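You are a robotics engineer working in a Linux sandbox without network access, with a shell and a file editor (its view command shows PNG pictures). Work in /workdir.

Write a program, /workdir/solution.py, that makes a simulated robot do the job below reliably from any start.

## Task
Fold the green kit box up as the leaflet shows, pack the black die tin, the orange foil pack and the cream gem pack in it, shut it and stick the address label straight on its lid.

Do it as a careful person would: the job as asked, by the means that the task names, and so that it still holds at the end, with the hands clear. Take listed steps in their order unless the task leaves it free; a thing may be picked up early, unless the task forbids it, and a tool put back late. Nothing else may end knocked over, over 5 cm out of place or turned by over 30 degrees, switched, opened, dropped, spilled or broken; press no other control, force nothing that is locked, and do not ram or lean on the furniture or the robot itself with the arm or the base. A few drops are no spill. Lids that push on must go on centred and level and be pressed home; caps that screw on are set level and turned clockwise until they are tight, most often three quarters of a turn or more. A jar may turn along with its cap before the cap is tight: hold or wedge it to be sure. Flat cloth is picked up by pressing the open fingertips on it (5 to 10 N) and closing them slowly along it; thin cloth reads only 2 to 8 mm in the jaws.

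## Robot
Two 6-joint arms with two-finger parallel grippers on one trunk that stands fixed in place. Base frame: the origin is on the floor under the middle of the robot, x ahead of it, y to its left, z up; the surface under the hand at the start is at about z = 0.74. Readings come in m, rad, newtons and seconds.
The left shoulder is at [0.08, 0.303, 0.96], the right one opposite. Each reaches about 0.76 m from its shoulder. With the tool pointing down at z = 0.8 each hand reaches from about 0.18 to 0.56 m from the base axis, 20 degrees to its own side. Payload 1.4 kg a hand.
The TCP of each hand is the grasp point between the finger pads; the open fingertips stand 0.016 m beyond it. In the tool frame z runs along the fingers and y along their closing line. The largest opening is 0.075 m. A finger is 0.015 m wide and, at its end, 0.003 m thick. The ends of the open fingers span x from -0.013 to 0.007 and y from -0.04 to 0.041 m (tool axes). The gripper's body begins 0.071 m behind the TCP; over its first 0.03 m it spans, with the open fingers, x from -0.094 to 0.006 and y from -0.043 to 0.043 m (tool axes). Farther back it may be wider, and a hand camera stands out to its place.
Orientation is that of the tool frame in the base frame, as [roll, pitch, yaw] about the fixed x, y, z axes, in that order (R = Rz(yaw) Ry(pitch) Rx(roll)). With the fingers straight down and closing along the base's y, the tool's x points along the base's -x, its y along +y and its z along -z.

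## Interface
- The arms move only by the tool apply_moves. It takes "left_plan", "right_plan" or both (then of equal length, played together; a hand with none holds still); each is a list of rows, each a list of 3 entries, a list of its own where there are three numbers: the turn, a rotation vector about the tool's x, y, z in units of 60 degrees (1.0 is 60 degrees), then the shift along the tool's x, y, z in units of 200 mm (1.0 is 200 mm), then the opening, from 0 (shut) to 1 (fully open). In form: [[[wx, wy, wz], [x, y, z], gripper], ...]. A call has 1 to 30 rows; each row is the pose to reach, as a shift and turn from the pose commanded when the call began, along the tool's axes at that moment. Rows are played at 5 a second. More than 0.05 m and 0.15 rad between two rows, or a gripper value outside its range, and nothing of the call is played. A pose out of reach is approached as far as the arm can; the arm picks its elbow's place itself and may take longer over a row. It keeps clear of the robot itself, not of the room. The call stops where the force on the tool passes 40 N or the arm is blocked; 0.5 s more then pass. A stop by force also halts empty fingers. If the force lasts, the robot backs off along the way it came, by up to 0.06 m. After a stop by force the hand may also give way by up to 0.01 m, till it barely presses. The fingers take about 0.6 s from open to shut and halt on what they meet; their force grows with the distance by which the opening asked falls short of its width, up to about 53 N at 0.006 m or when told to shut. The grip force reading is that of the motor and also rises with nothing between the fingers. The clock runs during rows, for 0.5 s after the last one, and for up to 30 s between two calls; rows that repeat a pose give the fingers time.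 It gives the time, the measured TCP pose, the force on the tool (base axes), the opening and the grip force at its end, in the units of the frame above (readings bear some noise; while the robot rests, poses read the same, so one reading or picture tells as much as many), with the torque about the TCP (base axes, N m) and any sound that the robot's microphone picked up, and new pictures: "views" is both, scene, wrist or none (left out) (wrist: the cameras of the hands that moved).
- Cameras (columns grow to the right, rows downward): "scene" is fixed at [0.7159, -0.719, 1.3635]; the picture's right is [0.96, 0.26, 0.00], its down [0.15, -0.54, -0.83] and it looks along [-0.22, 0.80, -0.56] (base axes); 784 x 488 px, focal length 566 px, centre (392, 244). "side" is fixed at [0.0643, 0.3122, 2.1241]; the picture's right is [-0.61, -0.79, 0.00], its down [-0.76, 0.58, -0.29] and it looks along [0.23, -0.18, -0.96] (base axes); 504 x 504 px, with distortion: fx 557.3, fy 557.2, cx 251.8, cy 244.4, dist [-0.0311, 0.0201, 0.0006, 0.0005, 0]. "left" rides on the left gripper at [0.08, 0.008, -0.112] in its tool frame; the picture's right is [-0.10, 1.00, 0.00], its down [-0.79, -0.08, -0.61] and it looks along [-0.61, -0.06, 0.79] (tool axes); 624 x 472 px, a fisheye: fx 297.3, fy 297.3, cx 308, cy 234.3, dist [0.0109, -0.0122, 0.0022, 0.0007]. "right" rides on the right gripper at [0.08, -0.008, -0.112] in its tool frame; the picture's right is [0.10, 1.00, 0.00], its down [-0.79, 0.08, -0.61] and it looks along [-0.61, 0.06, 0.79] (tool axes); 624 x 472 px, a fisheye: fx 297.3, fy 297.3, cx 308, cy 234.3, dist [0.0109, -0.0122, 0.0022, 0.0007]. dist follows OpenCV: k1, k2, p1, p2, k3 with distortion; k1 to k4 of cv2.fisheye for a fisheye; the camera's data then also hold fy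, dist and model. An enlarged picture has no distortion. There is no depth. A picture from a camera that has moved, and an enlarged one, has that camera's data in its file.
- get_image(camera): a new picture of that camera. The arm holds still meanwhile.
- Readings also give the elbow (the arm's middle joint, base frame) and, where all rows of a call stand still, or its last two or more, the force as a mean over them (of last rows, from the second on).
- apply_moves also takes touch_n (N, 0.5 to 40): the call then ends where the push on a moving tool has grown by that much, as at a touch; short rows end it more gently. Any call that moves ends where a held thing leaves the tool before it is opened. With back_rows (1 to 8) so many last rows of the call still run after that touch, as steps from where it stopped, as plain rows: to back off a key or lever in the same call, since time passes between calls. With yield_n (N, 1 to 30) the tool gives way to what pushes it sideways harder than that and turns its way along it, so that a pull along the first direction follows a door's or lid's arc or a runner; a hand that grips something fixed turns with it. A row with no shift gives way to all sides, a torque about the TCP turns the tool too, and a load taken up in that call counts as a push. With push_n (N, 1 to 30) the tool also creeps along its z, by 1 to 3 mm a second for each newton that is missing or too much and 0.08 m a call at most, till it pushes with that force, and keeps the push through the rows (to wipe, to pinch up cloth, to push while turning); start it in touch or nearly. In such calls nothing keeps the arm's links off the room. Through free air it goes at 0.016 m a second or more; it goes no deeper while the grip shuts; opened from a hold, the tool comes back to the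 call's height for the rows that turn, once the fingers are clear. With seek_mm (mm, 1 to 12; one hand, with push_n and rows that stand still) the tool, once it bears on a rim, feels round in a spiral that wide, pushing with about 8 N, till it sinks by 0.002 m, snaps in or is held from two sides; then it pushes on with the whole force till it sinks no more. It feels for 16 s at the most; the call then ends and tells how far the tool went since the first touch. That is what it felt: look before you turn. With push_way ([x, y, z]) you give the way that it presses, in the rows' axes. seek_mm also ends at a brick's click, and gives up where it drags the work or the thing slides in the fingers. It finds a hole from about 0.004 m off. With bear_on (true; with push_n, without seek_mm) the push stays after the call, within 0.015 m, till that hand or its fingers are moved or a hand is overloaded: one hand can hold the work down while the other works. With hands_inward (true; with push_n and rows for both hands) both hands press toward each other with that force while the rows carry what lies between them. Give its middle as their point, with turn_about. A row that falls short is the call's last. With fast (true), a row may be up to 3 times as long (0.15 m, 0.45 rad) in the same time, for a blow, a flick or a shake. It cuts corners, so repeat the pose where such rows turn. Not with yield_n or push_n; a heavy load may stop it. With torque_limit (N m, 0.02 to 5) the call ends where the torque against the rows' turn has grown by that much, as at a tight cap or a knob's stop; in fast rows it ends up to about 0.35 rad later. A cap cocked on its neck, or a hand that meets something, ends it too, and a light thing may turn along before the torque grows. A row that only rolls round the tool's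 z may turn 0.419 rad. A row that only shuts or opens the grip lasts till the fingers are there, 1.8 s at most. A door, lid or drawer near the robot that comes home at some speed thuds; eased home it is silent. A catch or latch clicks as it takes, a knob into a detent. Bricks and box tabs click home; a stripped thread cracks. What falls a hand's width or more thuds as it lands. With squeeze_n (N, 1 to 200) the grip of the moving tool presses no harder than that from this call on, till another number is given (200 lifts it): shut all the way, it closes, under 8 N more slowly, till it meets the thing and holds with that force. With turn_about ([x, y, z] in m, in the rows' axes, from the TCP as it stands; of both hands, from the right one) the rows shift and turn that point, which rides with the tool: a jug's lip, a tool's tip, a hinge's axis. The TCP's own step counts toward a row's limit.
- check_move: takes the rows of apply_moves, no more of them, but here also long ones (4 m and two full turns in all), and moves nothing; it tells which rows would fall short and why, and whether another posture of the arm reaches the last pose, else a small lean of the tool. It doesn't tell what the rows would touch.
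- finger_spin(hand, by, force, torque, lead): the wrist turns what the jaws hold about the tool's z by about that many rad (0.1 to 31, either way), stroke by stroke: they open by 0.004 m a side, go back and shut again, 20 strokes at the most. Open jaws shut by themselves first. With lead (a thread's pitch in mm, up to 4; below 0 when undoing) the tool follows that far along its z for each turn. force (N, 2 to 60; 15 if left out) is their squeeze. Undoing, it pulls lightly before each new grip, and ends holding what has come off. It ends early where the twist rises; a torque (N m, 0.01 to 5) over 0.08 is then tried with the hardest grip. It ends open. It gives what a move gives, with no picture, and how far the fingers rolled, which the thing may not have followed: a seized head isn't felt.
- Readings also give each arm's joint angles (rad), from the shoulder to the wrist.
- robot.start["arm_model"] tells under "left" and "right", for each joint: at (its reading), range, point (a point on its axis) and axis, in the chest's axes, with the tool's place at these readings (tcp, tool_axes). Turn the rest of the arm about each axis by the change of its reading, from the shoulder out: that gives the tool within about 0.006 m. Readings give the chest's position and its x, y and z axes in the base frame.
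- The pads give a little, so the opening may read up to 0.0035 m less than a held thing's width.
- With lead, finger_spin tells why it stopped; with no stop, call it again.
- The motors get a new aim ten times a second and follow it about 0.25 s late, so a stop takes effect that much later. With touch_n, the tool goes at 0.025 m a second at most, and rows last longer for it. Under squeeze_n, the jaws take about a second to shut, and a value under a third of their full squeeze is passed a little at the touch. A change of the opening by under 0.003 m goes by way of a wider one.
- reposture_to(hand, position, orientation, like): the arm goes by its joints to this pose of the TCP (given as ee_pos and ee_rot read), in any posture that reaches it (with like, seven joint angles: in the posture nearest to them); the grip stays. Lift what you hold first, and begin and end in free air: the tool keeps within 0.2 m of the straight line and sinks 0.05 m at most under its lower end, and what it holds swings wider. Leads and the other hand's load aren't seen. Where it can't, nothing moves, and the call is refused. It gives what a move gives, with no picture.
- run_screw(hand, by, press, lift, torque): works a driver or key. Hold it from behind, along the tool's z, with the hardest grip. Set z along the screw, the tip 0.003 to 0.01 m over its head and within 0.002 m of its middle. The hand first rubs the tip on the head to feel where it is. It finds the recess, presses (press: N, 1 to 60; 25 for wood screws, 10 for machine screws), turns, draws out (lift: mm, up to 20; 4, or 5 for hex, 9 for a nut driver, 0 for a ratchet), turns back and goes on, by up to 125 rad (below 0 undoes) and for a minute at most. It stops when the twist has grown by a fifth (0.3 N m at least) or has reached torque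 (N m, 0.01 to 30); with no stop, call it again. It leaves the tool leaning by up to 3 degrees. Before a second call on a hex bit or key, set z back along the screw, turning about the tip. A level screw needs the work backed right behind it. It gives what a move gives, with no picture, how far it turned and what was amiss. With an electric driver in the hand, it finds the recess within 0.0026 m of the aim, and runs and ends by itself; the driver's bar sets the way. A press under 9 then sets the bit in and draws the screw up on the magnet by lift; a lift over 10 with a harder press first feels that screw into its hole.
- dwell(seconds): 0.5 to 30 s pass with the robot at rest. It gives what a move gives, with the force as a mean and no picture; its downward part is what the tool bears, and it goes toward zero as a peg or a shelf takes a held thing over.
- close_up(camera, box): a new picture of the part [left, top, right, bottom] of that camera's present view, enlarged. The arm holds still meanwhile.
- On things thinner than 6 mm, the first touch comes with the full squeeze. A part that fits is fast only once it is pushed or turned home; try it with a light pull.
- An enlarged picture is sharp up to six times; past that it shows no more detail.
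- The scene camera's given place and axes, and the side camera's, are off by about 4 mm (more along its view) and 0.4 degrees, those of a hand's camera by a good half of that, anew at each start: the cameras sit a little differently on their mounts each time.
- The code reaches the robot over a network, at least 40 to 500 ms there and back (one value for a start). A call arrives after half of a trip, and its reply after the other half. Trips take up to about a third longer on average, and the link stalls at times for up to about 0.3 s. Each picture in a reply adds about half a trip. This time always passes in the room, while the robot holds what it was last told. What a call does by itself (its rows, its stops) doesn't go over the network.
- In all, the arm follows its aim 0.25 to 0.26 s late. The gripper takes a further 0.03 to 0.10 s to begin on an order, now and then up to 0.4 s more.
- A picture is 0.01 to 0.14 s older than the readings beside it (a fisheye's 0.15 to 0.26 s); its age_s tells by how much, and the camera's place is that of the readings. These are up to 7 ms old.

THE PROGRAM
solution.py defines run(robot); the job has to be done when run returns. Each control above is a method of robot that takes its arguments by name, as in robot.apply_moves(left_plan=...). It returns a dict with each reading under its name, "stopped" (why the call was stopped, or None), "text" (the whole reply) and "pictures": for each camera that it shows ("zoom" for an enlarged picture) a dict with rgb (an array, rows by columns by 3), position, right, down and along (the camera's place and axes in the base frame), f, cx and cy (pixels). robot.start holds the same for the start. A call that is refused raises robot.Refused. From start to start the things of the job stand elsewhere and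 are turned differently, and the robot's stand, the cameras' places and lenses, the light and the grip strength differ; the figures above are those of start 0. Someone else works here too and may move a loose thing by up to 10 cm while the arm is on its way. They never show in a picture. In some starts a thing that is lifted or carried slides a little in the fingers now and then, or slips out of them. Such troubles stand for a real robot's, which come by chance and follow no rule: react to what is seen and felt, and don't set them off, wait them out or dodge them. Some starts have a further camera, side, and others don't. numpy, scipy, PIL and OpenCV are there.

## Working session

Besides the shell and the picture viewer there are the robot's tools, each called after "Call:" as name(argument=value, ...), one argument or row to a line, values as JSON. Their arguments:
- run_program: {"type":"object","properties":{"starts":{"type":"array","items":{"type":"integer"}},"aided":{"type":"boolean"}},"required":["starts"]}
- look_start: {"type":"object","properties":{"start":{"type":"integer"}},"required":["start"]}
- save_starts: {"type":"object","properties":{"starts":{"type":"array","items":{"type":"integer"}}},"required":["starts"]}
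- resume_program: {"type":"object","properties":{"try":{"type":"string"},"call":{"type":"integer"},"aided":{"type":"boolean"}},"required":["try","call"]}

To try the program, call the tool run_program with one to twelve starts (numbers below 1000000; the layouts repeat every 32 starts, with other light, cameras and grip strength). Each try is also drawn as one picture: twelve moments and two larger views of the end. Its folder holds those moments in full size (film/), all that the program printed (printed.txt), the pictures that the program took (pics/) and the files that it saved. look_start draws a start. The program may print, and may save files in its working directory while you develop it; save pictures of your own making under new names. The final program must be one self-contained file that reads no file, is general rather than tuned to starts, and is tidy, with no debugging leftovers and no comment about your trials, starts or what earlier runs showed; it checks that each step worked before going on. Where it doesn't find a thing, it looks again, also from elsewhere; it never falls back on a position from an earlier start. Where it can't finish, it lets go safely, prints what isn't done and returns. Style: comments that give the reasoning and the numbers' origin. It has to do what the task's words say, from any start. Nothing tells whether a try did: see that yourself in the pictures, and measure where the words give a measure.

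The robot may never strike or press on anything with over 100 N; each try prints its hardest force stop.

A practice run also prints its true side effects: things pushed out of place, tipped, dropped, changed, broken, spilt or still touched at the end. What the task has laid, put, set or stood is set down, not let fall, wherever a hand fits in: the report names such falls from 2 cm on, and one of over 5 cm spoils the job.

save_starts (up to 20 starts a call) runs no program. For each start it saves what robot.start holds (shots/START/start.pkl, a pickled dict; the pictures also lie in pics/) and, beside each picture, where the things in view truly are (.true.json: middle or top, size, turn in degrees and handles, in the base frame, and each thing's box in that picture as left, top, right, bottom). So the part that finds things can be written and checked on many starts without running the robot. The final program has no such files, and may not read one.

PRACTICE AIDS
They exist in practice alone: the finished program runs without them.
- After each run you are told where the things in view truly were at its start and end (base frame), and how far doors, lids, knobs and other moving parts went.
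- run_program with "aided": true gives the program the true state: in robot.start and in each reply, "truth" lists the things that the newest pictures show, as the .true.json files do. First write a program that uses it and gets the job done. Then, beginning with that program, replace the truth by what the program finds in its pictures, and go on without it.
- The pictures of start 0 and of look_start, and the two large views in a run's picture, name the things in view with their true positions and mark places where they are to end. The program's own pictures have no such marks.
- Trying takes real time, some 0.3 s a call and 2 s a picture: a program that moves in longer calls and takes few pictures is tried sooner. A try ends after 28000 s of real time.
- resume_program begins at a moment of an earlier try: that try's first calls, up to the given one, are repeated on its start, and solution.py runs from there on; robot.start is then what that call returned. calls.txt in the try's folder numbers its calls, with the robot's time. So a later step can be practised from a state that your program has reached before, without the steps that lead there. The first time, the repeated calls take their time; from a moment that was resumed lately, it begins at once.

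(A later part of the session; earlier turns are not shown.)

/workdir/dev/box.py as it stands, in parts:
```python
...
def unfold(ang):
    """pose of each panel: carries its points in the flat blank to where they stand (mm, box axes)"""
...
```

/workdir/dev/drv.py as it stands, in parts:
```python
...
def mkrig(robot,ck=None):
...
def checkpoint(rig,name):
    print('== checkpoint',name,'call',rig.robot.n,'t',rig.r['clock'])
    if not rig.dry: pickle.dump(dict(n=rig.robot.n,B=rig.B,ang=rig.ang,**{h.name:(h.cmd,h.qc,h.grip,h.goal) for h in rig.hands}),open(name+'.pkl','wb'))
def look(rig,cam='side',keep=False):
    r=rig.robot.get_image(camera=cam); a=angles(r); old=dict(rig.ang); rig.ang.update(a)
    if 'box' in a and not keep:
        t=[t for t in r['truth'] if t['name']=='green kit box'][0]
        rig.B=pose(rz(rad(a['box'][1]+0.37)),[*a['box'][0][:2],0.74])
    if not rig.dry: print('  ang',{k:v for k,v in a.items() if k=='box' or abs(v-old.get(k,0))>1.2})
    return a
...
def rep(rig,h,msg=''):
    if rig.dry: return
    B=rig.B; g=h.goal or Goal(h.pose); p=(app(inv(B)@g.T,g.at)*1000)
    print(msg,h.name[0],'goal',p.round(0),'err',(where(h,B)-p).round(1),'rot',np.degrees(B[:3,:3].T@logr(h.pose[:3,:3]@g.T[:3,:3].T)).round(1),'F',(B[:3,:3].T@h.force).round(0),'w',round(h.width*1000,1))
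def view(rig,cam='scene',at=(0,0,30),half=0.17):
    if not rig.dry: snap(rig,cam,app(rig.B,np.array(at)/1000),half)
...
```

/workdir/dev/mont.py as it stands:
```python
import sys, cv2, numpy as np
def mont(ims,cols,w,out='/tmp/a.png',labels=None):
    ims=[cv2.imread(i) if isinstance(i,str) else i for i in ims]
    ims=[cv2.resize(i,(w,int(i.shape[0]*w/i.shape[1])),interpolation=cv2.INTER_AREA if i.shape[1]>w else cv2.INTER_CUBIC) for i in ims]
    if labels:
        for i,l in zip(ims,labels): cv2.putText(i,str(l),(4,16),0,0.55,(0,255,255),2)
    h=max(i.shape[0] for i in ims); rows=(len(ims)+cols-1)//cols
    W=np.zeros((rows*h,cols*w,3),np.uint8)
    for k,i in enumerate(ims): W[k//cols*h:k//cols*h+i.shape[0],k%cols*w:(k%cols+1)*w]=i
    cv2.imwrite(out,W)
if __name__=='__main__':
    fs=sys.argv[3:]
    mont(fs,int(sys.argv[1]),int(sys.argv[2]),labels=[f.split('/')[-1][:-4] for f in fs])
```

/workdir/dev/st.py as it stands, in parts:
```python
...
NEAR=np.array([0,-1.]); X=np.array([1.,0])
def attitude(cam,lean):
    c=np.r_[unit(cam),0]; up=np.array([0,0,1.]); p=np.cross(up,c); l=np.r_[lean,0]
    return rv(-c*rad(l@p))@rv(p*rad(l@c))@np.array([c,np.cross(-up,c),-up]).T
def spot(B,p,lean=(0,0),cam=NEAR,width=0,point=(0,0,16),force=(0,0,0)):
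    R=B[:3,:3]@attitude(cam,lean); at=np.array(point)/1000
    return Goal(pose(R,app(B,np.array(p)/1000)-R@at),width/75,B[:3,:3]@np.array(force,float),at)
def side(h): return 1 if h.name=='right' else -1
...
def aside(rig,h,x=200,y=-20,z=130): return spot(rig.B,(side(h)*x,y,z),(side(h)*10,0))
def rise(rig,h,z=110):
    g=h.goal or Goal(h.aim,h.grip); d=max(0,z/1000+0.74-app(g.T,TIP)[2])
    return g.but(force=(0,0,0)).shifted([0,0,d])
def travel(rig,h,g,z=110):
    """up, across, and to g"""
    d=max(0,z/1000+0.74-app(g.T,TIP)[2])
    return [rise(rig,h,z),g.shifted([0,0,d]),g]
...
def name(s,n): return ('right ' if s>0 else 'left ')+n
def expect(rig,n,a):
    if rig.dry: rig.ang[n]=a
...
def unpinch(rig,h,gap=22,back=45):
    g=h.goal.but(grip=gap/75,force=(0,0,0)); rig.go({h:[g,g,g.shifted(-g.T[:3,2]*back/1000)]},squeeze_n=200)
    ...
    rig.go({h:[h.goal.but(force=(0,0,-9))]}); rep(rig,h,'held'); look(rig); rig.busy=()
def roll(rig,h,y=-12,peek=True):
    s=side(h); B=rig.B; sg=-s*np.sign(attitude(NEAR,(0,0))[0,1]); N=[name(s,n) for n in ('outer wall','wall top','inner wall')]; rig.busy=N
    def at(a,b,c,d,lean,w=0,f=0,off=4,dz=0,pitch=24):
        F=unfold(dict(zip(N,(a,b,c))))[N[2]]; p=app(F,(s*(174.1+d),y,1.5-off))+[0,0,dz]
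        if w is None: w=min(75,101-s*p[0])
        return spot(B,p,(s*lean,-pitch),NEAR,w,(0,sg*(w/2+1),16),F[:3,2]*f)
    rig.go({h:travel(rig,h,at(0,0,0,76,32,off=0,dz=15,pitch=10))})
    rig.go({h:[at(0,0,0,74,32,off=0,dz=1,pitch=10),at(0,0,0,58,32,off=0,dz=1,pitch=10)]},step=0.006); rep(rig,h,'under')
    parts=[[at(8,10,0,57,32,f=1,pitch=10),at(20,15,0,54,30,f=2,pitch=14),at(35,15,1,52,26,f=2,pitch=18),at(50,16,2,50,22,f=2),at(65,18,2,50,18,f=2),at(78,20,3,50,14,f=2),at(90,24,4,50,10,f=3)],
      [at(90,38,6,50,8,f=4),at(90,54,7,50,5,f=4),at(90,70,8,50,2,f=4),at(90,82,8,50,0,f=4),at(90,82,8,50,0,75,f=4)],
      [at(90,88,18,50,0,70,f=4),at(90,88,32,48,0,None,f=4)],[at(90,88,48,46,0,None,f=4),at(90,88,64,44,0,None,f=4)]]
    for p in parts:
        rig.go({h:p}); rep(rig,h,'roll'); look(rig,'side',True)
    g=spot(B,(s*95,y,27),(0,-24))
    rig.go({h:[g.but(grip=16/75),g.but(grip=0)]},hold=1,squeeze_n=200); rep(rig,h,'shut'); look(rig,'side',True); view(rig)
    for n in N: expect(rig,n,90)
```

```bash
cd /workdir; d=$(ls -d runs/*|tail -1); cat $d/log.txt | cut -c1-260; ls $d/pics | tail
```

```text
edge r goal [238.  -0.  -0.] err [ 0.1  0.3 -0. ] rot [-0.1  0.   0. ] F [ 1. -2.  0.] w 74.7
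squeezed r goal [202.   0.   1.] err [ 2.2  1.1 -2.2] rot [ 0.3 -0.3 -0.1] F [ 1.  0. 19.] w 69.7
rolled r goal [170.   0.   3.] err [-4.3  1.6 -4.1] rot [ 0.5  1.2 -0.4] F [ 1.  0. 20.] w 67.6
  ang {'box': ([0.38, 0.001, 0.742], -91.0, 0), 'right inner wall': 12.9}
squeezed r goal [124.  90.   1.] err [ 2.1 -5.  -3.3] rot [-1.1 -0.1 -0.3] F [ 0. -2. 22.] w 55.2
rolled r goal [97. 90.  3.] err [-1.6 -4.6 -3.6] rot [-0.9  1.2 -0.5] F [ 3. -2. 19.] w 53.8
edge l goal [-238.   -0.   -0.] err [-3.9  0.1  0.7] rot [-0.1  0.9 -0.3] F [-3. -3.  4.] w 75.0
squeezed l goal [-202.   -0.    1.] err [-2.2 -0.7 -1.2] rot [-0.1  0.5 -0.3] F [-3.  4. 22.] w 70.6
rolled l goal [-169.   -0.    3.] err [ 2.8  0.9 -3.2] rot [ 0.2 -1.1  0.6] F [-1. -0. 18.] w 68.1
  ang {'box': ([0.38, -0.001, 0.742], -91.0, 0), 'left inner wall': 14.5}
squeezed l goal [-124.   90.    1.] err [-3.7 -7.3 -2.7] rot [-1.2  0.2  0.3] F [ 0. -3. 24.] w 55.7
rolled l goal [-97.  90.   3.] err [-0.7 -5.3 -3.1] rot [-0.9 -0.2  0.6] F [-2. -3. 20.] w 54.1
  ang {'box': ([0.381, 0.002, 0.742], -91.0, 0), 'left back ear': 12.4, 'right back ear': 11.8}
== checkpoint prised call 37 t 84.2
squeezed l goal [-40. -97.   1.] err [-1.8 -2.3 -1.6] rot [-0.8  0.2  0.5] F [ 0. -1. 23.] w 70.6
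rolled l goal [-40. -60.   3.] err [-1.1 -1.9 -2.5] rot [-0.3 -0.1  0.4] F [ 2. -1. 18.] w 66.0
squeezed l goal [-40. -97.   1.] err [-2.4 -2.6 -1.7] rot [-0.8  0.4 -0. ] F [-1. -2. 26.] w 70.6
rolled l goal [-40. -60.   3.] err [-2.2 -1.  -3.3] rot [ 0.   0.4 -0.3] F [ 1. -4. 21.] w 65.1
  ang {'box': ([0.379, 0.002, 0.742], -91.0, 0), 'front wall': 14.4}
press r goal [55. 30.  2.] err [ 3.8 -1.7 -2.7] rot [-0.3 -1.   0.1] F [ 2. -2. 24.] w 0.0
under l goal [ -40. -123.    3.] err [-1.  -8.  -1.1] rot [-2.4  0.3  0.9] F [ -3. -10.   6.] w 0.0
folded l goal [-40. -21.  39.] err [-3.6 -0.6 -2.1] rot [-0.7  0.5  0.7] F [-1. -5. 10.] w 0.0
waited l goal [-40. -21.  39.] err [-3.6 -0.6 -2.1] rot [-0.7  0.5  0.7] F [-1. -5. 10.] w 0.0
  ang {'box': ([0.382, 0.003, 0.741], -92.0, 0), 'front wall': 141.1, 'left front ear': -12.6, 'right front ear': -12.6}
  ang {'box': ([0.382, 0.002, 0.741], -92.0, 0), 'front wall': 83.0, 'left front ear': -0.6, 'right front ear': -0.6}
== checkpoint front call 58 t 141.3
pinched r goal [ 62. -67.  43.] err [-1.1 -2.3  0. ] rot [-0.2 -0.1 -0. ] F [ 3. -1.  0.] w 2.5
ear l goal [-60. -40.  46.] err [ 0.2 -5.3  0.5] rot [-1.3 -0.4 -0.3] F [ 1.  4. -1.] w 0.0
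  ang {'box': ([0.386, 0.001, 0.742], -93.0, 0), 'left front ear': 164.1}
  ang {'box': ([0.385, 0.001, 0.741], -93.0, 0), 'left front ear': 87.5}
pinched l goal [-62. -67.  43.] err [ 0.1  0.1 -2.7] rot [-0.2  0.2 -0.3] F [-2. -2.  0.] w 2.3
ear r goal [ 60. -41.  47.] err [-0.2 -4.9 -0.2] rot [-1.2  0.1  0.7] F [ 1.  3. -0.] w 0.0
  ang {'box': ([0.388, 0.002, 0.742], -92.0, 0), 'right front ear': 160.3}
  ang {'box': ([0.388, 0.002, 0.742], -93.0, 0), 'right front ear': 85.4}
== checkpoint fears call 78 t 188.8
press l goal [-42.  28.   2.] err [-3.7 -1.2 -1.9] rot [-0.3  0.9 -0.1] F [-0. -1. 24.] w 0.0
under r goal [144.  90.   2.] err [ 0.8 -0.8  0.5] rot [-0.1 -0.3  0.4] F [ 2. -0.  2.] w 0.0
folded r goal [56. 90. 21.] err [ 0.4  0.6 -0.9] rot [0.1 0.1 0.1] F [ 2. -6.  2.] w 0.0
  ang {'box': ([0.388, 0.003, 0.741], -93.0, 0), 'right back ear': 79.9}
press r goal [42. 28.  2.] err [ 4.5 -1.  -2.9] rot [ 0.1 -1.   0.3] F [ 2.  1. 23.] w 0.0
under l goal [-144.   90.    2.] err [-2.8  0.1  0.8] rot [ 0.2  0.4 -0.1] F [-2.  2.  1.] w 0.0
folded l goal [-56.  90.  21.] err [-1.1 -0.1 -0.5] rot [ 0.3  0.1 -0.4] F [-2. -6.  2.] w 0.0
  ang {'box': ([0.388, 0.002, 0.741], -93.0, 0), 'left back ear': 80.8}
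== checkpoint ears call 94 t 226.0
pinched r goal [96. 94. 29.] err [-1.4  0.8  0.9] rot [-0.2  0.2  0.1] F [-2.  2.  2.] w 2.1
turned r goal [96. 64. 44.] err [-2.1  1.4  0.5] rot [0.1 0.3 0.1] F [-0. -1.  7.] w 2.1
  ang {'box': ([0.387, 0.002, 0.741], -93.0, 0), 'right back ear': 89.9, 'back wall': 42.5}
pinched l goal [-96.  61.  50.] err [ 0.3 -1.6  0.7] rot [-0.2  0.1  0.1] F [-0.  0.  1.] w 2.1
turned l goal [-96.  27.  35.] err [-0.7 -0.9 -0.1] rot [-0.7 -0.1  0.2] F [-1. -1.  7.] w 2.1
  ang {'box': ([0.387, 0.002, 0.741], -93.0, 0), 'left back ear': 90.0, 'back wall': 87.8}
held l goal [-96.  27.  35.] err [-0.5 -2.2 -1.7] rot [-0.6 -0.3 -0.1] F [-0. -1. 10.] w 2.1
  ang {'box': ([0.387, 0.002, 0.741], -93.0, 0)}
== checkpoint raised call 106 t 245.9
  snap {'box': ([0.387, 0.002, 0.741], -93.0, 0), 'left back ear': 89.8, 'left front ear': 87.4, 'left outer wall': 0.0, 'left wall top': 0.6, 'left lid wing': 0.3, 'back wall': 88.2, 'left inner wall': 14.5, 'right inner wall': 12.9, 'front wall': 82.3, 'lid'
under r goal [233. -12.   2.] err [ 1.8 -0.1 -0.6] rot [-0.  -0.1  0.2] F [ 4. -1.  4.] w 0.0
roll r goal [ 76. -12. 123.] err [-5.4 -0.6 -0.8] rot [0.1 1.1 0.7] F [ 4. -3.  0.] w 0.0
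  ang {'box': ([0.386, 0.003, 0.741], -93.0, 0), 'right inner wall': 27.2, 'right wall top': 12.1, 'right front ear': 89.0, 'right outer wall': 87.1}
roll r goal [ 42. -12.  75.] err [ 2.4 -1.8 -3.6] rot [ 0.3 -0.8 -0.1] F [-2.  4.  1.] w 75.0
  ang {'box': ([0.386, 0.003, 0.741], -94.0, 0), 'right inner wall': 78.9, 'right front ear': 83.3, 'right back ear': 82.7, 'right outer wall': 35.9, 'right wall top': 33.8}
roll r goal [ 48. -12.  50.] err [22.2 -3.8 -5.4] rot [-0.2 -5.3  0.1] F [ 3. -1.  4.] w 53.4
  ang {'box': ([0.386, 0.003, 0.741], -94.0, 0), 'right front ear': 89.0, 'right inner wall': 102.9, 'right outer wall': 24.0, 'right back ear': 89.0, 'right wall top': 36.7}
roll r goal [ 68. -12.  34.] err [15.8 -2.8 -4.6] rot [-0.4 -4.1  0. ] F [-0.  0.  4.] w 33.8
  ang {'box': ([0.386, 0.003, 0.741], -94.0, 0), 'right inner wall': 127.3, 'right outer wall': 20.7, 'right wall top': 35.5}
shut r goal [ 77. -12.  27.] err [-2.   1.1 -1.5] rot [ 0.2 -0.2 -0.2] F [-0.  1.  3.] w 2.1
  ang {'box': ([0.387, 0.003, 0.741], -93.0, 0), 'right inner wall': 131.5, 'right wall top': 26.7}
  snap {'box': ([0.387, 0.003, 0.741], -93.0, 0), 'left back ear': 90.2, 'right front ear': 90.6, 'right inner wall': 131.3, 'right outer wall': 21.3, 'right back ear': 89.0, 'left front ear': 87.4, 'left outer wall': 0.5, 'right wall top': 26.7, 'left wall to
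== checkpoint rolled call 120 t 264.4
146_side.json
146_side.png
148_side.json
148_side.png
150_side.json
150_side.png
152_side.json
152_side.png
153_zoom.json
153_zoom.png
```

```bash
cd /workdir
python - <<'E'
s=open('dev/st.py').read()
i=s.index('def roll(')
s=s[:i]+'''def roll(rig,h,y=-12,peek=True,d0=13,N0=14):
    s=side(h); B=rig.B; sg=-s*np.sign(attitude(NEAR,(0,0))[0,1]); N=[name(s,n) for n in ('outer wall','wall top','inner wall')]; rig.busy=N
    def at(a,b,c,d,lean,w=0,f=0,off=2.7,dz=0,pitch=24,along=0,inward=0):
        F=unfold(dict(zip(N,(a,b,c))))[N[2]]; p=app(F,(s*(174.1+d),y,1.5-off))+[0,0,dz]
        if w is None: w=min(75,(99-s*p[0])/cd(lean))
        return spot(B,p,(s*lean,-pitch),NEAR,w,(min(6,pitch/3),sg*(w/2+1),16),F[:3,2]*f+F[:3,0]*s*along-[s*inward,0,0])
    rig.go({h:travel(rig,h,at(0,0,0,76,32,off=0,dz=15,pitch=10))})
    rig.go({h:[at(0,0,0,74,32,off=0,dz=0,pitch=10),at(0,0,0,58,32,off=0,dz=0,pitch=10)]},step=0.006); rep(rig,h,'under')
    parts=[[at(8,0,12,57,32,f=1,pitch=10),at(20,3,16,54,32,f=2,pitch=14),at(35,3,16,50,32,f=2,pitch=18),at(50,3,16,44,32,f=2),at(65,3,16,36,32,f=2),at(78,3,16,28,30,f=3),at(90,5,17,d0+6,30,f=4)],
      [at(90,12,22,d0,30,25,f=N0,along=-4)],[at(90,30,22,d0,30,25,f=N0,along=-2),at(90,50,22,d0,30,25,f=N0)],[at(90,70,22,d0,30,25,f=N0,inward=2),at(90,90,22,d0,30,None,f=N0,inward=6)],
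      [at(90,90,24,26,22,None,f=8,inward=6),at(90,90,28,38,12,None,f=6,inward=5)],[at(90,90,50,42,0,None,f=5,inward=4),at(90,90,68,44,0,None,f=5,inward=4)]]
    for p in parts:
        rig.go({h:p}); rep(rig,h,'roll'); look(rig,'side',True)
    g=spot(B,(s*95,y,27),(0,-24))
    rig.go({h:[g.but(grip=16/75),g.but(grip=0)]},hold=1,squeeze_n=200); rep(rig,h,'shut'); look(rig,'side',True); view(rig)
    for n in N: expect(rig,n,90)
'''
open('dev/st.py','w').write(s)
E
cat > solution.py <<'E'
import sys
sys.path.insert(0,'/workdir/dev')
from st import *
def run(robot):
    rig=mkrig(robot,'/workdir/runs/033_start5/raised.pkl')
    roll(rig,rig.R); checkpoint(rig,'rolled')
    unpinch(rig,rig.R,30,60); look(rig); view(rig)
if __name__=='__main__': run(Dry())
E
python solution.py; tail -5 runs/033_start5/calls.txt; sed -n 100,108p runs/033_start5/calls.txt
```

```text
  call 115 roll 150 right {'tip/right front ear': 0}
  call 117 roll 150 right {'tip/right front ear': 0}
  call 119 roll 150 right {'tip/right front ear': 0, 'tip/right back ear': 4, 'finger/right front ear': 0}
  call 121 roll 152 right {'tip/right front ear': 0, 'finger/right front ear': 0}
== checkpoint rolled call 122 t 0.0
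116 261.6 s apply_moves
117 262.1 s get_image
118 264.4 s apply_moves
119 264.9 s get_image
120 265.5 s close_up
100 237.8 s apply_moves
101 239.6 s apply_moves
102 241.7 s apply_moves
103 244.1 s apply_moves
104 244.6 s get_image
105 245.9 s apply_moves
106 246.3 s get_image
107 247.0 s close_up
108 249.8 s apply_moves
```

Call:
resume_program(
  try="033_start5",
  call=106,
  aided=true,
)

```text
start 5: the program ran to its end; ended at 272 s after 20 calls; force stops 0; side effects: kit box left back ear is still touched; picture: runs/034_start5/film.png
truly, at the start (base frame, m): green kit box middle [0.387, 0.028, 0.741], turned -84.0 degrees; black die tin middle [0.506, 0.355, 0.757], turned -84.0 degrees; green kit box inside top [0.391, 0.028, 0.743], turned -84.0 degrees; orange foil pack middle [0.411, 0.351, 0.758], turned -87.0 degrees; cream gem pack middle [0.321, 0.347, 0.757], turned -91.0 degrees; address label middle [0.447, -0.397, 0.815], turned -86.0 degrees; label feeder middle [0.485, -0.394, 0.777], turned -86.0 degrees; green kit box left inner wall middle [0.365, 0.235, 0.741], turned to 0.0 degrees (shut 90.0, open 0.0); green kit box left wall top middle [0.369, 0.198, 0.741], turned to 0.0 degrees (shut 90.0, open 0.0); green kit box left outer wall middle [0.373, 0.16, 0.741], turned to 0.0 degrees (shut 90.0, open 0.0); green kit box left front ear middle [0.28, 0.14, 0.741], turned to -0.0 degrees (shut 90.0, open 0.0); kit goods board middle [0.411, 0.351, 0.744], turned -87.0 degrees; green kit box left back ear middle [0.469, 0.16, 0.741], turned to 0.0 degrees (shut 90.0, open 0.0); green kit box right inner wall middle [0.409, -0.179, 0.741], turned to 0.0 degrees (shut 90.0, open 0.0); green kit box front wall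 middle [0.292, 0.018, 0.741], turned to 0.0 degrees (shut 90.0, open 0.0); green kit box right wall top middle [0.405, -0.142, 0.741], turned to 0.0 degrees (shut 90.0, open 0.0)
truly, at the end (base frame, m): green kit box middle [0.387, 0.002, 0.741], turned -93.0 degrees; black die tin middle [0.506, 0.355, 0.757], turned -84.0 degrees; green kit box inside top [0.391, 0.002, 0.743], turned -93.0 degrees; orange foil pack middle [0.411, 0.351, 0.758], turned -87.0 degrees; cream gem pack middle [0.321, 0.347, 0.757], turned -91.0 degrees; address label middle [0.447, -0.397, 0.815], turned -86.0 degrees; green kit box left back ear middle [0.427, 0.095, 0.776], turned to 90.1 degrees (shut 90.0, open 0.0); green kit box left front ear middle [0.353, 0.1, 0.778], turned to 87.4 degrees (shut 90.0, open 0.0); green kit box right front ear middle [0.343, -0.093, 0.778], turned to 85.5 degrees (shut 90.0, open 0.0); green kit box left outer wall middle [0.395, 0.135, 0.742], turned to 0.4 degrees (shut 90.0, open 0.0); green kit box left wall top middle [0.397, 0.173, 0.742], turned to 0.5 degrees (shut 90.0, open 0.0); green kit box right back ear middle [0.417, -0.099, 0.776], turned to 80.1 degrees (shut 90.0, open 0.0); green kit box left lid wing middle [0.459, 0.111, 0.871], turned to 0.3 degrees (shut 90.0, open 0.0); green kit box back wall middle [0.45, -0.001, 0.776], turned to 88.2 degrees (shut 90.0, open 0.0); green kit box right outer wall middle [0.38, -0.13, 0.745], turned to 5.0 degrees (shut 90.0, open 0.0); green kit box right lid wing middle [0.446, -0.114, 0.871], turned to 0.4 degrees (shut 90.0, open 0.0)
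truly, parts that move: green kit box left inner wall turns from 90 (shut) to 0 (open) degrees: 0 at the start, -0.1 to 38.2 on the way, 14.5 at the end; green kit box left wall top turns from 90 (shut) to 0 (open) degrees: 0 at the start, 0 to 5.5 on the way, 0.5 at the end; green kit box left outer wall turns from 90 (shut) to 0 (open) degrees: 0 at the start, -0.1 to 0.4 on the way, 0.4 at the end; green kit box left front ear turns from 90 (shut) to 0 (open) degrees: -0 at the start, -12.6 to 164.1 on the way, 87.4 at the end; green kit box left back ear turns from 90 (shut) to 0 (open) degrees: 0 at the start, 0 to 156.1 on the way, 90.1 at the end; green kit box right inner wall turns from 90 (shut) to 0 (open) degrees: 0 at the start, 0 to 36.8 on the way, 19 at the end; green kit box front wall turns from 90 (shut) to 0 (open) degrees: 0 at the start, 0 to 141.1 on the way, 82 at the end; green kit box right wall top turns from 90 (shut) to 0 (open) degrees: 0 at the start, 0 to 10.5 on the way, 10.5 at the end
```

```bash
cd /workdir; d=$(ls -d runs/*|tail -1); cat $d/log.txt | cut -c1-260; python dev/mont.py 2 700 $d/pics/*zoom.png
```

```text
under r goal [233.  -9.   1.] err [ 3.7 -0.1 -0.1] rot [-0.  -0.5 -0. ] F [7. 1. 7.] w 0.0
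roll r goal [ 93. -12.  96.] err [-5.1 -4.   0.7] rot [-0.6  1.6  0.8] F [ 1. -3.  1.] w 0.0
  ang {'box': ([0.387, 0.002, 0.741], -93.0, 0), 'right back ear': 80.1, 'right outer wall': 4.9}
roll r goal [ 92. -12.  89.] err [ -3.6 -11.7  -5.1] rot [-2.6  0.6  0.7] F [ 0. -0.  2.] w 25.1
  ang {'box': ([0.387, 0.002, 0.741], -93.0, 0), 'right wall top': 10.5}
roll r goal [ 82. -12.  81.] err [ 10.3 -16.4 -14. ] rot [-3.3 -2.8  0.5] F [ 2. -3.  0.] w 25.1
  ang {'box': ([0.387, 0.002, 0.741], -93.0, 0), 'right inner wall': 19.0}
roll r goal [ 79. -12.  68.] err [ 16.6 -13.5 -17.4] rot [-3.  -4.5 -0.2] F [0. 0. 2.] w 23.5
  ang {'box': ([0.387, 0.002, 0.741], -93.0, 0), 'right front ear': 72.8}
roll r goal [ 57. -12.  55.] err [-0.9 -3.9 -4.7] rot [-0.8  0.2  0.5] F [ 3. -3.  1.] w 43.2
  ang {'box': ([0.387, 0.002, 0.741], -93.0, 0), 'right front ear': 85.4}
roll r goal [ 73. -12.  31.] err [ 2.6 -0.6 -0.9] rot [-0.7 -0.6 -0.1] F [ 0. -1.  3.] w 26.5
  ang {'box': ([0.387, 0.002, 0.741], -93.0, 0)}
shut r goal [ 81. -17.  25.] err [-0.6  0.9  0.3] rot [ 0.1  0.2 -0.2] F [-3.  2.  1.] w 2.1
  ang {'box': ([0.387, 0.002, 0.741], -93.0, 0), 'right front ear': 90.1}
  snap {'box': ([0.387, 0.002, 0.741], -93.0, 0), 'left back ear': 90.1, 'right front ear': 90.1, 'right back ear': 80.1, 'left front ear': 87.4, 'right outer wall': 4.9, 'left outer wall': 0.4, 'right wall top': 10.5, 'left wall top': 0.5, 'left lid wing': 0.
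== checkpoint rolled call 123 t 267.4
  ang {'box': ([0.387, 0.002, 0.741], -93.0, 0), 'right front ear': 85.5}
  snap {'box': ([0.387, 0.002, 0.741], -93.0, 0), 'left back ear': 90.1, 'left front ear': 87.4, 'right front ear': 85.5, 'left outer wall': 0.4, 'left wall top': 0.5, 'right back ear': 80.1, 'left lid wing': 0.3, 'back wall': 88.2, 'right outer wall': 5.0, 'r
```

```bash
cd /workdir; python - <<'E'
s=open('dev/st.py').read()
i=s.index("    rig.go({h:travel(rig,h,at(0,0,0,76,32")
j=s.index("      [at(90,12,22,d0,30,25")
s=s[:i]+'''    c0=rig.ang[N[2]]
    def edge(a,b,c,over,f=0,dz=0,pitch=10):
        F=unfold(dict(zip(N,(a,b,c))))[N[2]]
        return spot(B,app(F,(s*(241.2-over),y,0))+[0,0,dz],(s*32,-pitch),NEAR,0,(0,sg*4.5,4),F[:3,2]*f)
    rig.go({h:travel(rig,h,edge(0,0,c0,-10,dz=8))})
    rig.go({h:[edge(0,0,c0,-8),edge(0,0,c0,4)]},step=0.006); rep(rig,h,'under')
    parts=[[edge(4,2,c0+4,4,1),edge(12,3,c0+5,4,1.5),edge(24,3,c0+5,4,1.5,pitch=14),edge(36,3,c0+5,4,1.5,pitch=18)],[at(52,3,c0+5,52,32,f=2),at(65,3,c0+5,46,32,f=2),at(78,3,c0+5,36,30,f=2),at(90,4,c0+5,d0+8,30,f=3)],
'''+s[j:]
open('dev/st.py','w').write(s)
E
python solution.py
```

```text
  call 117 roll 154 right {'tip/right front ear': 0}
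  call 119 roll 154 right {'tip/right front ear': 0}
  call 121 roll 154 right {'tip/right front ear': 0, 'tip/right back ear': 4, 'finger/right front ear': 0}
  call 123 roll 156 right {'tip/right front ear': 0, 'finger/right front ear': 0}
== checkpoint rolled call 124 t 0.0
```

Call:
resume_program(
  try="033_start5",
  call=106,
  aided=true,
)

```text
start 5: the program ran to its end; ended at 274 s after 22 calls; force stops 0; side effects: kit box left back ear is still touched; picture: runs/035_start5/film.png
truly, at the start (base frame, m): green kit box middle [0.387, 0.028, 0.741], turned -84.0 degrees; black die tin middle [0.506, 0.355, 0.757], turned -84.0 degrees; green kit box inside top [0.391, 0.028, 0.743], turned -84.0 degrees; orange foil pack middle [0.411, 0.351, 0.758], turned -87.0 degrees; cream gem pack middle [0.321, 0.347, 0.757], turned -91.0 degrees; address label middle [0.447, -0.397, 0.815], turned -86.0 degrees; label feeder middle [0.485, -0.394, 0.777], turned -86.0 degrees; green kit box left inner wall middle [0.365, 0.235, 0.741], turned to 0.0 degrees (shut 90.0, open 0.0); green kit box left wall top middle [0.369, 0.198, 0.741], turned to 0.0 degrees (shut 90.0, open 0.0); green kit box left outer wall middle [0.373, 0.16, 0.741], turned to 0.0 degrees (shut 90.0, open 0.0); green kit box left front ear middle [0.28, 0.14, 0.741], turned to -0.0 degrees (shut 90.0, open 0.0); kit goods board middle [0.411, 0.351, 0.744], turned -87.0 degrees; green kit box left back ear middle [0.469, 0.16, 0.741], turned to 0.0 degrees (shut 90.0, open 0.0); green kit box right inner wall middle [0.409, -0.179, 0.741], turned to 0.0 degrees (shut 90.0, open 0.0); green kit box front wall middle [0.292, 0.018, 0.741], turned to 0.0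 degrees (shut 90.0, open 0.0); green kit box right wall top middle [0.405, -0.142, 0.741], turned to 0.0 degrees (shut 90.0, open 0.0)
truly, at the end (base frame, m): green kit box middle [0.386, 0.004, 0.741], turned -94.0 degrees; black die tin middle [0.506, 0.355, 0.757], turned -84.0 degrees; green kit box inside top [0.39, 0.004, 0.743], turned -94.0 degrees; orange foil pack middle [0.411, 0.351, 0.758], turned -87.0 degrees; cream gem pack middle [0.321, 0.347, 0.757], turned -91.0 degrees; address label middle [0.447, -0.397, 0.815], turned -86.0 degrees; green kit box left back ear middle [0.428, 0.096, 0.776], turned to 91.3 degrees (shut 90.0, open 0.0); green kit box right wall top middle [0.379, -0.091, 0.811], turned to 76.1 degrees (shut 90.0, open 0.0); green kit box left front ear middle [0.356, 0.103, 0.777], turned to 87.3 degrees (shut 90.0, open 0.0); green kit box right front ear middle [0.342, -0.088, 0.777], turned to 89.5 degrees (shut 90.0, open 0.0); green kit box left outer wall middle [0.396, 0.137, 0.742], turned to 0.3 degrees (shut 90.0, open 0.0); green kit box right inner wall middle [0.379, -0.087, 0.778], turned to 103.1 degrees (shut 90.0, open 0.0); green kit box right outer wall middle [0.379, -0.094, 0.776], turned to 89.7 degrees (shut 90.0, open 0.0); green kit box left wall top middle [0.398, 0.175, 0.742], turned to 0.5 degrees (shut 90.0, open 0.0); green kit box left lid wing middle [0.46, 0.112, 0.871], turned to 0.3 degrees (shut 90.0, open 0.0); green kit box back wall middle [0.449, 0.0, 0.776], turned to 88.1 degrees (shut 90.0, open 0.0)
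truly, parts that move: green kit box left inner wall turns from 90 (shut) to 0 (open) degrees: 0 at the start, 0 to 14.5 on the way, 14.5 at the end; green kit box left wall top turns from 90 (shut) to 0 (open) degrees: 0 at the start, 0 to 0.6 on the way, 0.5 at the end; green kit box left outer wall turns from 90 (shut) to 0 (open) degrees: 0 at the start, 0 to 0.6 on the way, 0.3 at the end; green kit box left front ear turns from 90 (shut) to 0 (open) degrees: -0 at the start, -0 to 87.4 on the way, 87.3 at the end; green kit box left back ear turns from 90 (shut) to 0 (open) degrees: 0 at the start, 0 to 91.3 on the way, 91.3 at the end; green kit box right inner wall turns from 90 (shut) to 0 (open) degrees: 0 at the start, 0 to 104.1 on the way, 103.1 at the end; green kit box front wall turns from 90 (shut) to 0 (open) degrees: 0 at the start, 0 to 82.3 on the way, 82.3 at the end; green kit box right wall top turns from 90 (shut) to 0 (open) degrees: 0 at the start, -0.1 to 89.7 on the way, 76.1 at the end
```

```bash
cd /workdir; d=$(ls -d runs/*|tail -1); cat $d/log.txt | cut -c1-260; python dev/mont.py 2 700 $d/pics/*zoom.png
```

```text
under r goal [233. -10.   2.] err [ 1.9 -0.   0.6] rot [-0.1 -0.2  0.1] F [2. 1. 2.] w 0.0
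roll r goal [195. -12.  98.] err [-2.9 -0.8  0.2] rot [-0.1  0.2  0.2] F [ 1.  4. -1.] w 0.0
  ang {'box': ([0.387, 0.002, 0.742], -93.0, 0), 'right inner wall': 32.1, 'right wall top': 11.4, 'right outer wall': 24.3}
roll r goal [ 93. -12.  98.] err [-7.5 -0.6  1.4] rot [0.1 1.3 0.5] F [ 2. -2.  2.] w 0.0
  ang {'box': ([0.387, 0.003, 0.741], -93.0, 0), 'right inner wall': 23.6, 'right wall top': 8.2, 'right outer wall': 89.1, 'right front ear': 89.4}
roll r goal [ 92. -12.  89.] err [-8.1 -6.5  0.2] rot [-1.2  1.5  0.6] F [1. 1. 5.] w 25.1
  ang {'box': ([0.385, 0.003, 0.741], -94.0, 0), 'right wall top': 12.7, 'right inner wall': 29.2, 'right outer wall': 90.4}
roll r goal [ 82. -12.  81.] err [-3.  -5.8 -2.2] rot [-1.3  0.6  1.2] F [0. 0. 8.] w 25.3
  ang {'box': ([0.385, 0.003, 0.741], -94.0, 0), 'right wall top': 38.9, 'right inner wall': 35.7}
roll r goal [ 79. -12.  68.] err [ 0.9 -5.1 -5.5] rot [-0.9 -0.4  0.7] F [-0. -0.  7.] w 24.4
  ang {'box': ([0.385, 0.003, 0.741], -94.0, 0), 'right wall top': 81.3, 'right outer wall': 87.9, 'right inner wall': 45.7}
roll r goal [ 57. -12.  55.] err [-2.2 -3.1 -3.2] rot [-0.9  0.4  0.7] F [ 2. -2.  1.] w 43.0
  ang {'box': ([0.385, 0.003, 0.741], -94.0, 0), 'right inner wall': 40.9}
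roll r goal [ 73. -12.  31.] err [-0.3 -0.   0.7] rot [-0.1  0.2  0. ] F [ 0. -1.  2.] w 29.4
  ang {'box': ([0.386, 0.004, 0.741], -94.0, 0), 'right inner wall': 68.0, 'right wall top': 89.7}
shut r goal [ 81. -17.  25.] err [-3.   5.7  5.1] rot [ 1.1  0.8 -0.7] F [ 3. -2. 10.] w 8.5
  ang {'box': ([0.386, 0.004, 0.741], -94.0, 0), 'right inner wall': 104.1, 'right wall top': 76.2}
  snap {'box': ([0.386, 0.004, 0.741], -94.0, 0), 'right inner wall': 104.1, 'right outer wall': 89.8, 'left back ear': 91.3, 'right wall top': 76.2, 'right front ear': 89.5, 'right back ear': 89.6, 'left front ear': 87.3, 'left outer wall': 0.3, 'left wall to
== checkpoint rolled call 125 t 269.3
  ang {'box': ([0.386, 0.004, 0.741], -94.0, 0)}
  snap {'box': ([0.386, 0.004, 0.741], -94.0, 0), 'left back ear': 91.3, 'right wall top': 76.1, 'left front ear': 87.3, 'right front ear': 89.5, 'left outer wall': 0.3, 'right inner wall': 103.1, 'right outer wall': 89.7, 'left wall top': 0.5, 'right back ear
```

View /tmp/a.png

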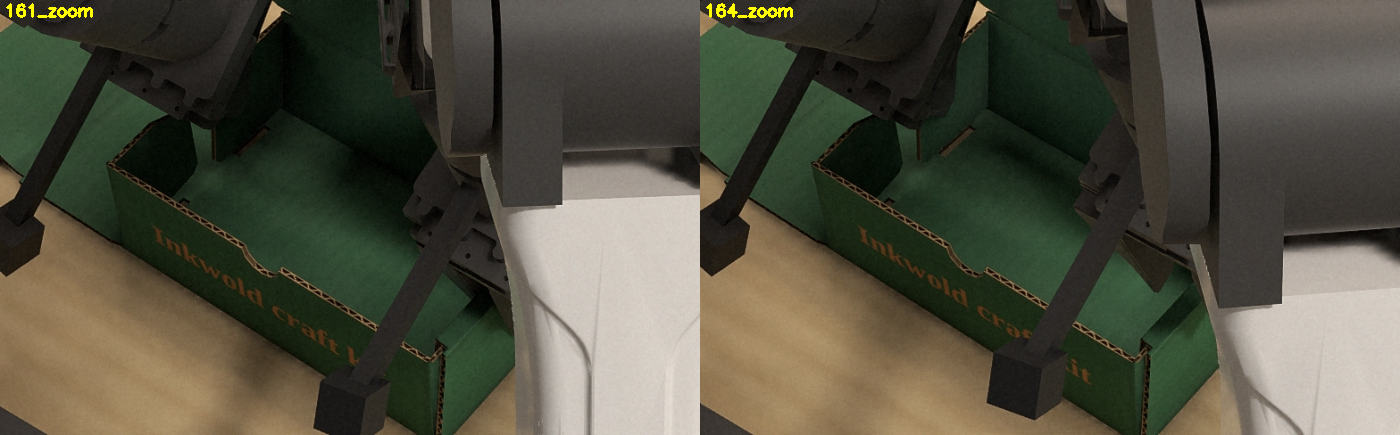

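```bash
cd /workdir; cat >> dev/st.py <<'E'
def seat(rig,h,y=-12,forces=(10,20,30)):
    s=side(h); rig.busy=[name(s,n) for n in ('outer wall','wall top','inner wall')]
    at=lambda z,f=0: spot(rig.B,(s*94.5,y,z),(s*5,-24),NEAR,0,(6,0,16),(0,0,-f))
    rig.go({h:[rise(rig,h,95),at(90),at(76)]})
    for f in forces:
        rig.go({h:[at(72,f)]},step=0.004); rep(rig,h,'seat'); look(rig,'side',True)
    rig.go({h:[at(100)]}); look(rig)
E
cat > solution.py <<'E'
import sys
sys.path.insert(0,'/workdir/dev')
from st import *
def run(robot):
    rig=mkrig(robot,'/workdir/runs/035_start5/rolled.pkl')
    unpinch(rig,rig.R,30,60); look(rig); seat(rig,rig.R); checkpoint(rig,'seated')
    unpinch(rig,rig.L,22,60); look(rig); rig.go({h:[rise(rig,h),aside(rig,h)] for h in rig.hands}); look(rig); view(rig); view(rig,'side')
    print(rig.r.keys())
if __name__=='__main__': run(Dry())
E
python solution.py
```

```text
== checkpoint seated call 136 t 0.0
dict_keys(['stopped', 'text', 'clock', 'left_ee_pos', 'left_ee_rot', 'left_wrist_force', 'left_ft_torque', 'left_width', 'left_grip_force', 'left_joint angles', 'left_elbow', 'right_ee_pos', 'right_ee_rot', 'right_wrist_force', 'right_ft_torque', 'right_width', 'right_grip_force', 'right_joint angles', 'right_elbow', 'chest position', 'chest axes', 'pictures', 'arm_model', 'truth'])
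```

Call:
resume_program(
  try="035_start5",
  call=125,
  aided=true,
)

```text
start 5: the program ran to its end; ended at 290 s after 17 calls; force stops 0; side effects: none; picture: runs/036_start5/film.png
truly, at the start (base frame, m): green kit box middle [0.387, 0.028, 0.741], turned -84.0 degrees; black die tin middle [0.506, 0.355, 0.757], turned -84.0 degrees; green kit box inside top [0.391, 0.028, 0.743], turned -84.0 degrees; orange foil pack middle [0.411, 0.351, 0.758], turned -87.0 degrees; cream gem pack middle [0.321, 0.347, 0.757], turned -91.0 degrees; address label middle [0.447, -0.397, 0.815], turned -86.0 degrees; label feeder middle [0.485, -0.394, 0.777], turned -86.0 degrees; green kit box left inner wall middle [0.365, 0.235, 0.741], turned to 0.0 degrees (shut 90.0, open 0.0); green kit box left wall top middle [0.369, 0.198, 0.741], turned to 0.0 degrees (shut 90.0, open 0.0); green kit box left outer wall middle [0.373, 0.16, 0.741], turned to 0.0 degrees (shut 90.0, open 0.0); green kit box left front ear middle [0.28, 0.14, 0.741], turned to -0.0 degrees (shut 90.0, open 0.0); kit goods board middle [0.411, 0.351, 0.744], turned -87.0 degrees; green kit box left back ear middle [0.469, 0.16, 0.741], turned to 0.0 degrees (shut 90.0, open 0.0); green kit box right inner wall middle [0.409, -0.179, 0.741], turned to 0.0 degrees (shut 90.0, open 0.0); green kit box front wall middle [0.292, 0.018, 0.741], turned to 0.0 degrees (shut 90.0, open 0.0); green kit box right wall top middle [0.405, -0.142, 0.741], turned to 0.0 degrees (shut 90.0, open 0.0)
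truly, at the end (base frame, m): green kit box middle [0.386, 0.004, 0.741], turned -94.0 degrees; black die tin middle [0.506, 0.355, 0.757], turned -84.0 degrees; green kit box inside top [0.39, 0.004, 0.743], turned -94.0 degrees; orange foil pack middle [0.411, 0.351, 0.758], turned -87.0 degrees; cream gem pack middle [0.321, 0.347, 0.757], turned -91.0 degrees; address label middle [0.447, -0.397, 0.815], turned -86.0 degrees; green kit box left lid wing middle [0.469, 0.111, 0.87], turned to 0.3 degrees (shut 90.0, open 0.0); green kit box right lid wing middle [0.453, -0.114, 0.87], turned to 0.4 degrees (shut 90.0, open 0.0); green kit box right wall top middle [0.379, -0.091, 0.811], turned to 80.8 degrees (shut 90.0, open 0.0); green kit box left inner wall middle [0.401, 0.211, 0.751], turned to 14.5 degrees (shut 90.0, open 0.0); green kit box left wall top middle [0.398, 0.175, 0.742], turned to 0.5 degrees (shut 90.0, open 0.0); green kit box right outer wall middle [0.379, -0.094, 0.776], turned to 89.6 degrees (shut 90.0, open 0.0); green kit box left front ear middle [0.355, 0.103, 0.777], turned to 87.3 degrees (shut 90.0, open 0.0); green kit box right front ear middle [0.342, -0.088, 0.777], turned to 89.5 degrees (shut 90.0, open 0.0); green kit box right inner wall middle [0.379, -0.087, 0.778], turned to 98.5 degrees (shut 90.0, open 0.0); green kit box left back ear middle [0.431, 0.1, 0.778], turned to 81.1 degrees (shut 90.0, open 0.0)
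truly, parts that move: green kit box left inner wall turns from 90 (shut) to 0 (open) degrees: 0 at the start, 0 to 14.5 on the way, 14.5 at the end; green kit box left wall top turns from 90 (shut) to 0 (open) degrees: 0 at the start, 0 to 0.6 on the way, 0.5 at the end; green kit box left outer wall turns from 90 (shut) to 0 (open) degrees: 0 at the start, 0 to 0.6 on the way, 0.2 at the end; green kit box left front ear turns from 90 (shut) to 0 (open) degrees: -0 at the start, -0 to 87.4 on the way, 87.3 at the end; green kit box left back ear turns from 90 (shut) to 0 (open) degrees: 0 at the start, 0 to 91.4 on the way, 81.1 at the end; green kit box right inner wall turns from 90 (shut) to 0 (open) degrees: 0 at the start, 0 to 104.1 on the way, 98.5 at the end; green kit box front wall turns from 90 (shut) to 0 (open) degrees: 0 at the start, 0 to 84 on the way, 84 at the end; green kit box right wall top turns from 90 (shut) to 0 (open) degrees: 0 at the start, -0.1 to 89.7 on the way, 80.8 at the end
```

```bash
cd /workdir; d=$(ls -d runs/*|tail -1); cat $d/log.txt | cut -c1-260; python dev/mont.py 2 700 $d/pics/*zoom.png
```

```text
  ang {'box': ([0.386, 0.004, 0.741], -94.0, 0)}
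    ['heard: click, click']
seat r goal [ 94. -12.  72.] err [ 1.3 -1.6 -1.3] rot [-0.9 -0.3  0. ] F [ 3. -3. 12.] w 0.0
  ang {'box': ([0.386, 0.004, 0.741], -94.0, 0), 'right wall top': 80.8, 'right inner wall': 98.6}
seat r goal [ 94. -12.  72.] err [ 1.8 -2.3 -2.4] rot [-0.8 -0.3  0.1] F [ 2. -2. 20.] w 0.0
  ang {'box': ([0.386, 0.004, 0.741], -94.0, 0)}
seat r goal [ 94. -12.  72.] err [ 4.1 -5.8 -6. ] rot [-1.3 -0.7  0.2] F [ 0. -1. 24.] w 0.0
  ang {'box': ([0.386, 0.004, 0.741], -94.0, 0)}
  ang {'box': ([0.386, 0.004, 0.741], -94.0, 0)}
== checkpoint seated call 136 t 281.6
  ang {'box': ([0.386, 0.004, 0.741], -94.0, 0), 'left back ear': 81.1, 'front wall': 84.0}
  ang {'box': ([0.386, 0.004, 0.741], -94.0, 0)}
  snap {'box': ([0.386, 0.004, 0.741], -94.0, 0), 'left lid wing': 0.3, 'right lid wing': 0.4, 'right wall top': 80.8, 'left inner wall': 14.5, 'left wall top': 0.5, 'right outer wall': 89.6, 'left front ear': 87.3, 'right front ear': 89.5, 'right inner wall':
  snap {'box': ([0.386, 0.004, 0.741], -94.0, 0), 'left lid wing': 0.3, 'right lid wing': 0.4, 'right wall top': 80.8, 'left inner wall': 14.5, 'left wall top': 0.5, 'right outer wall': 89.6, 'left front ear': 87.3, 'right front ear': 89.5, 'right inner wall':
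dict_keys(['stopped', 'text', 'clock', 'left_ee_pos', 'left_ee_rot', 'left_wrist_force', 'left_ft_torque', 'left_width', 'left_grip_force', 'left_joint angles', 'left_elbow', 'right_ee_pos', 'right_ee_rot', 'right_wrist_force', 'right_ft_torque', 'right_width'
```

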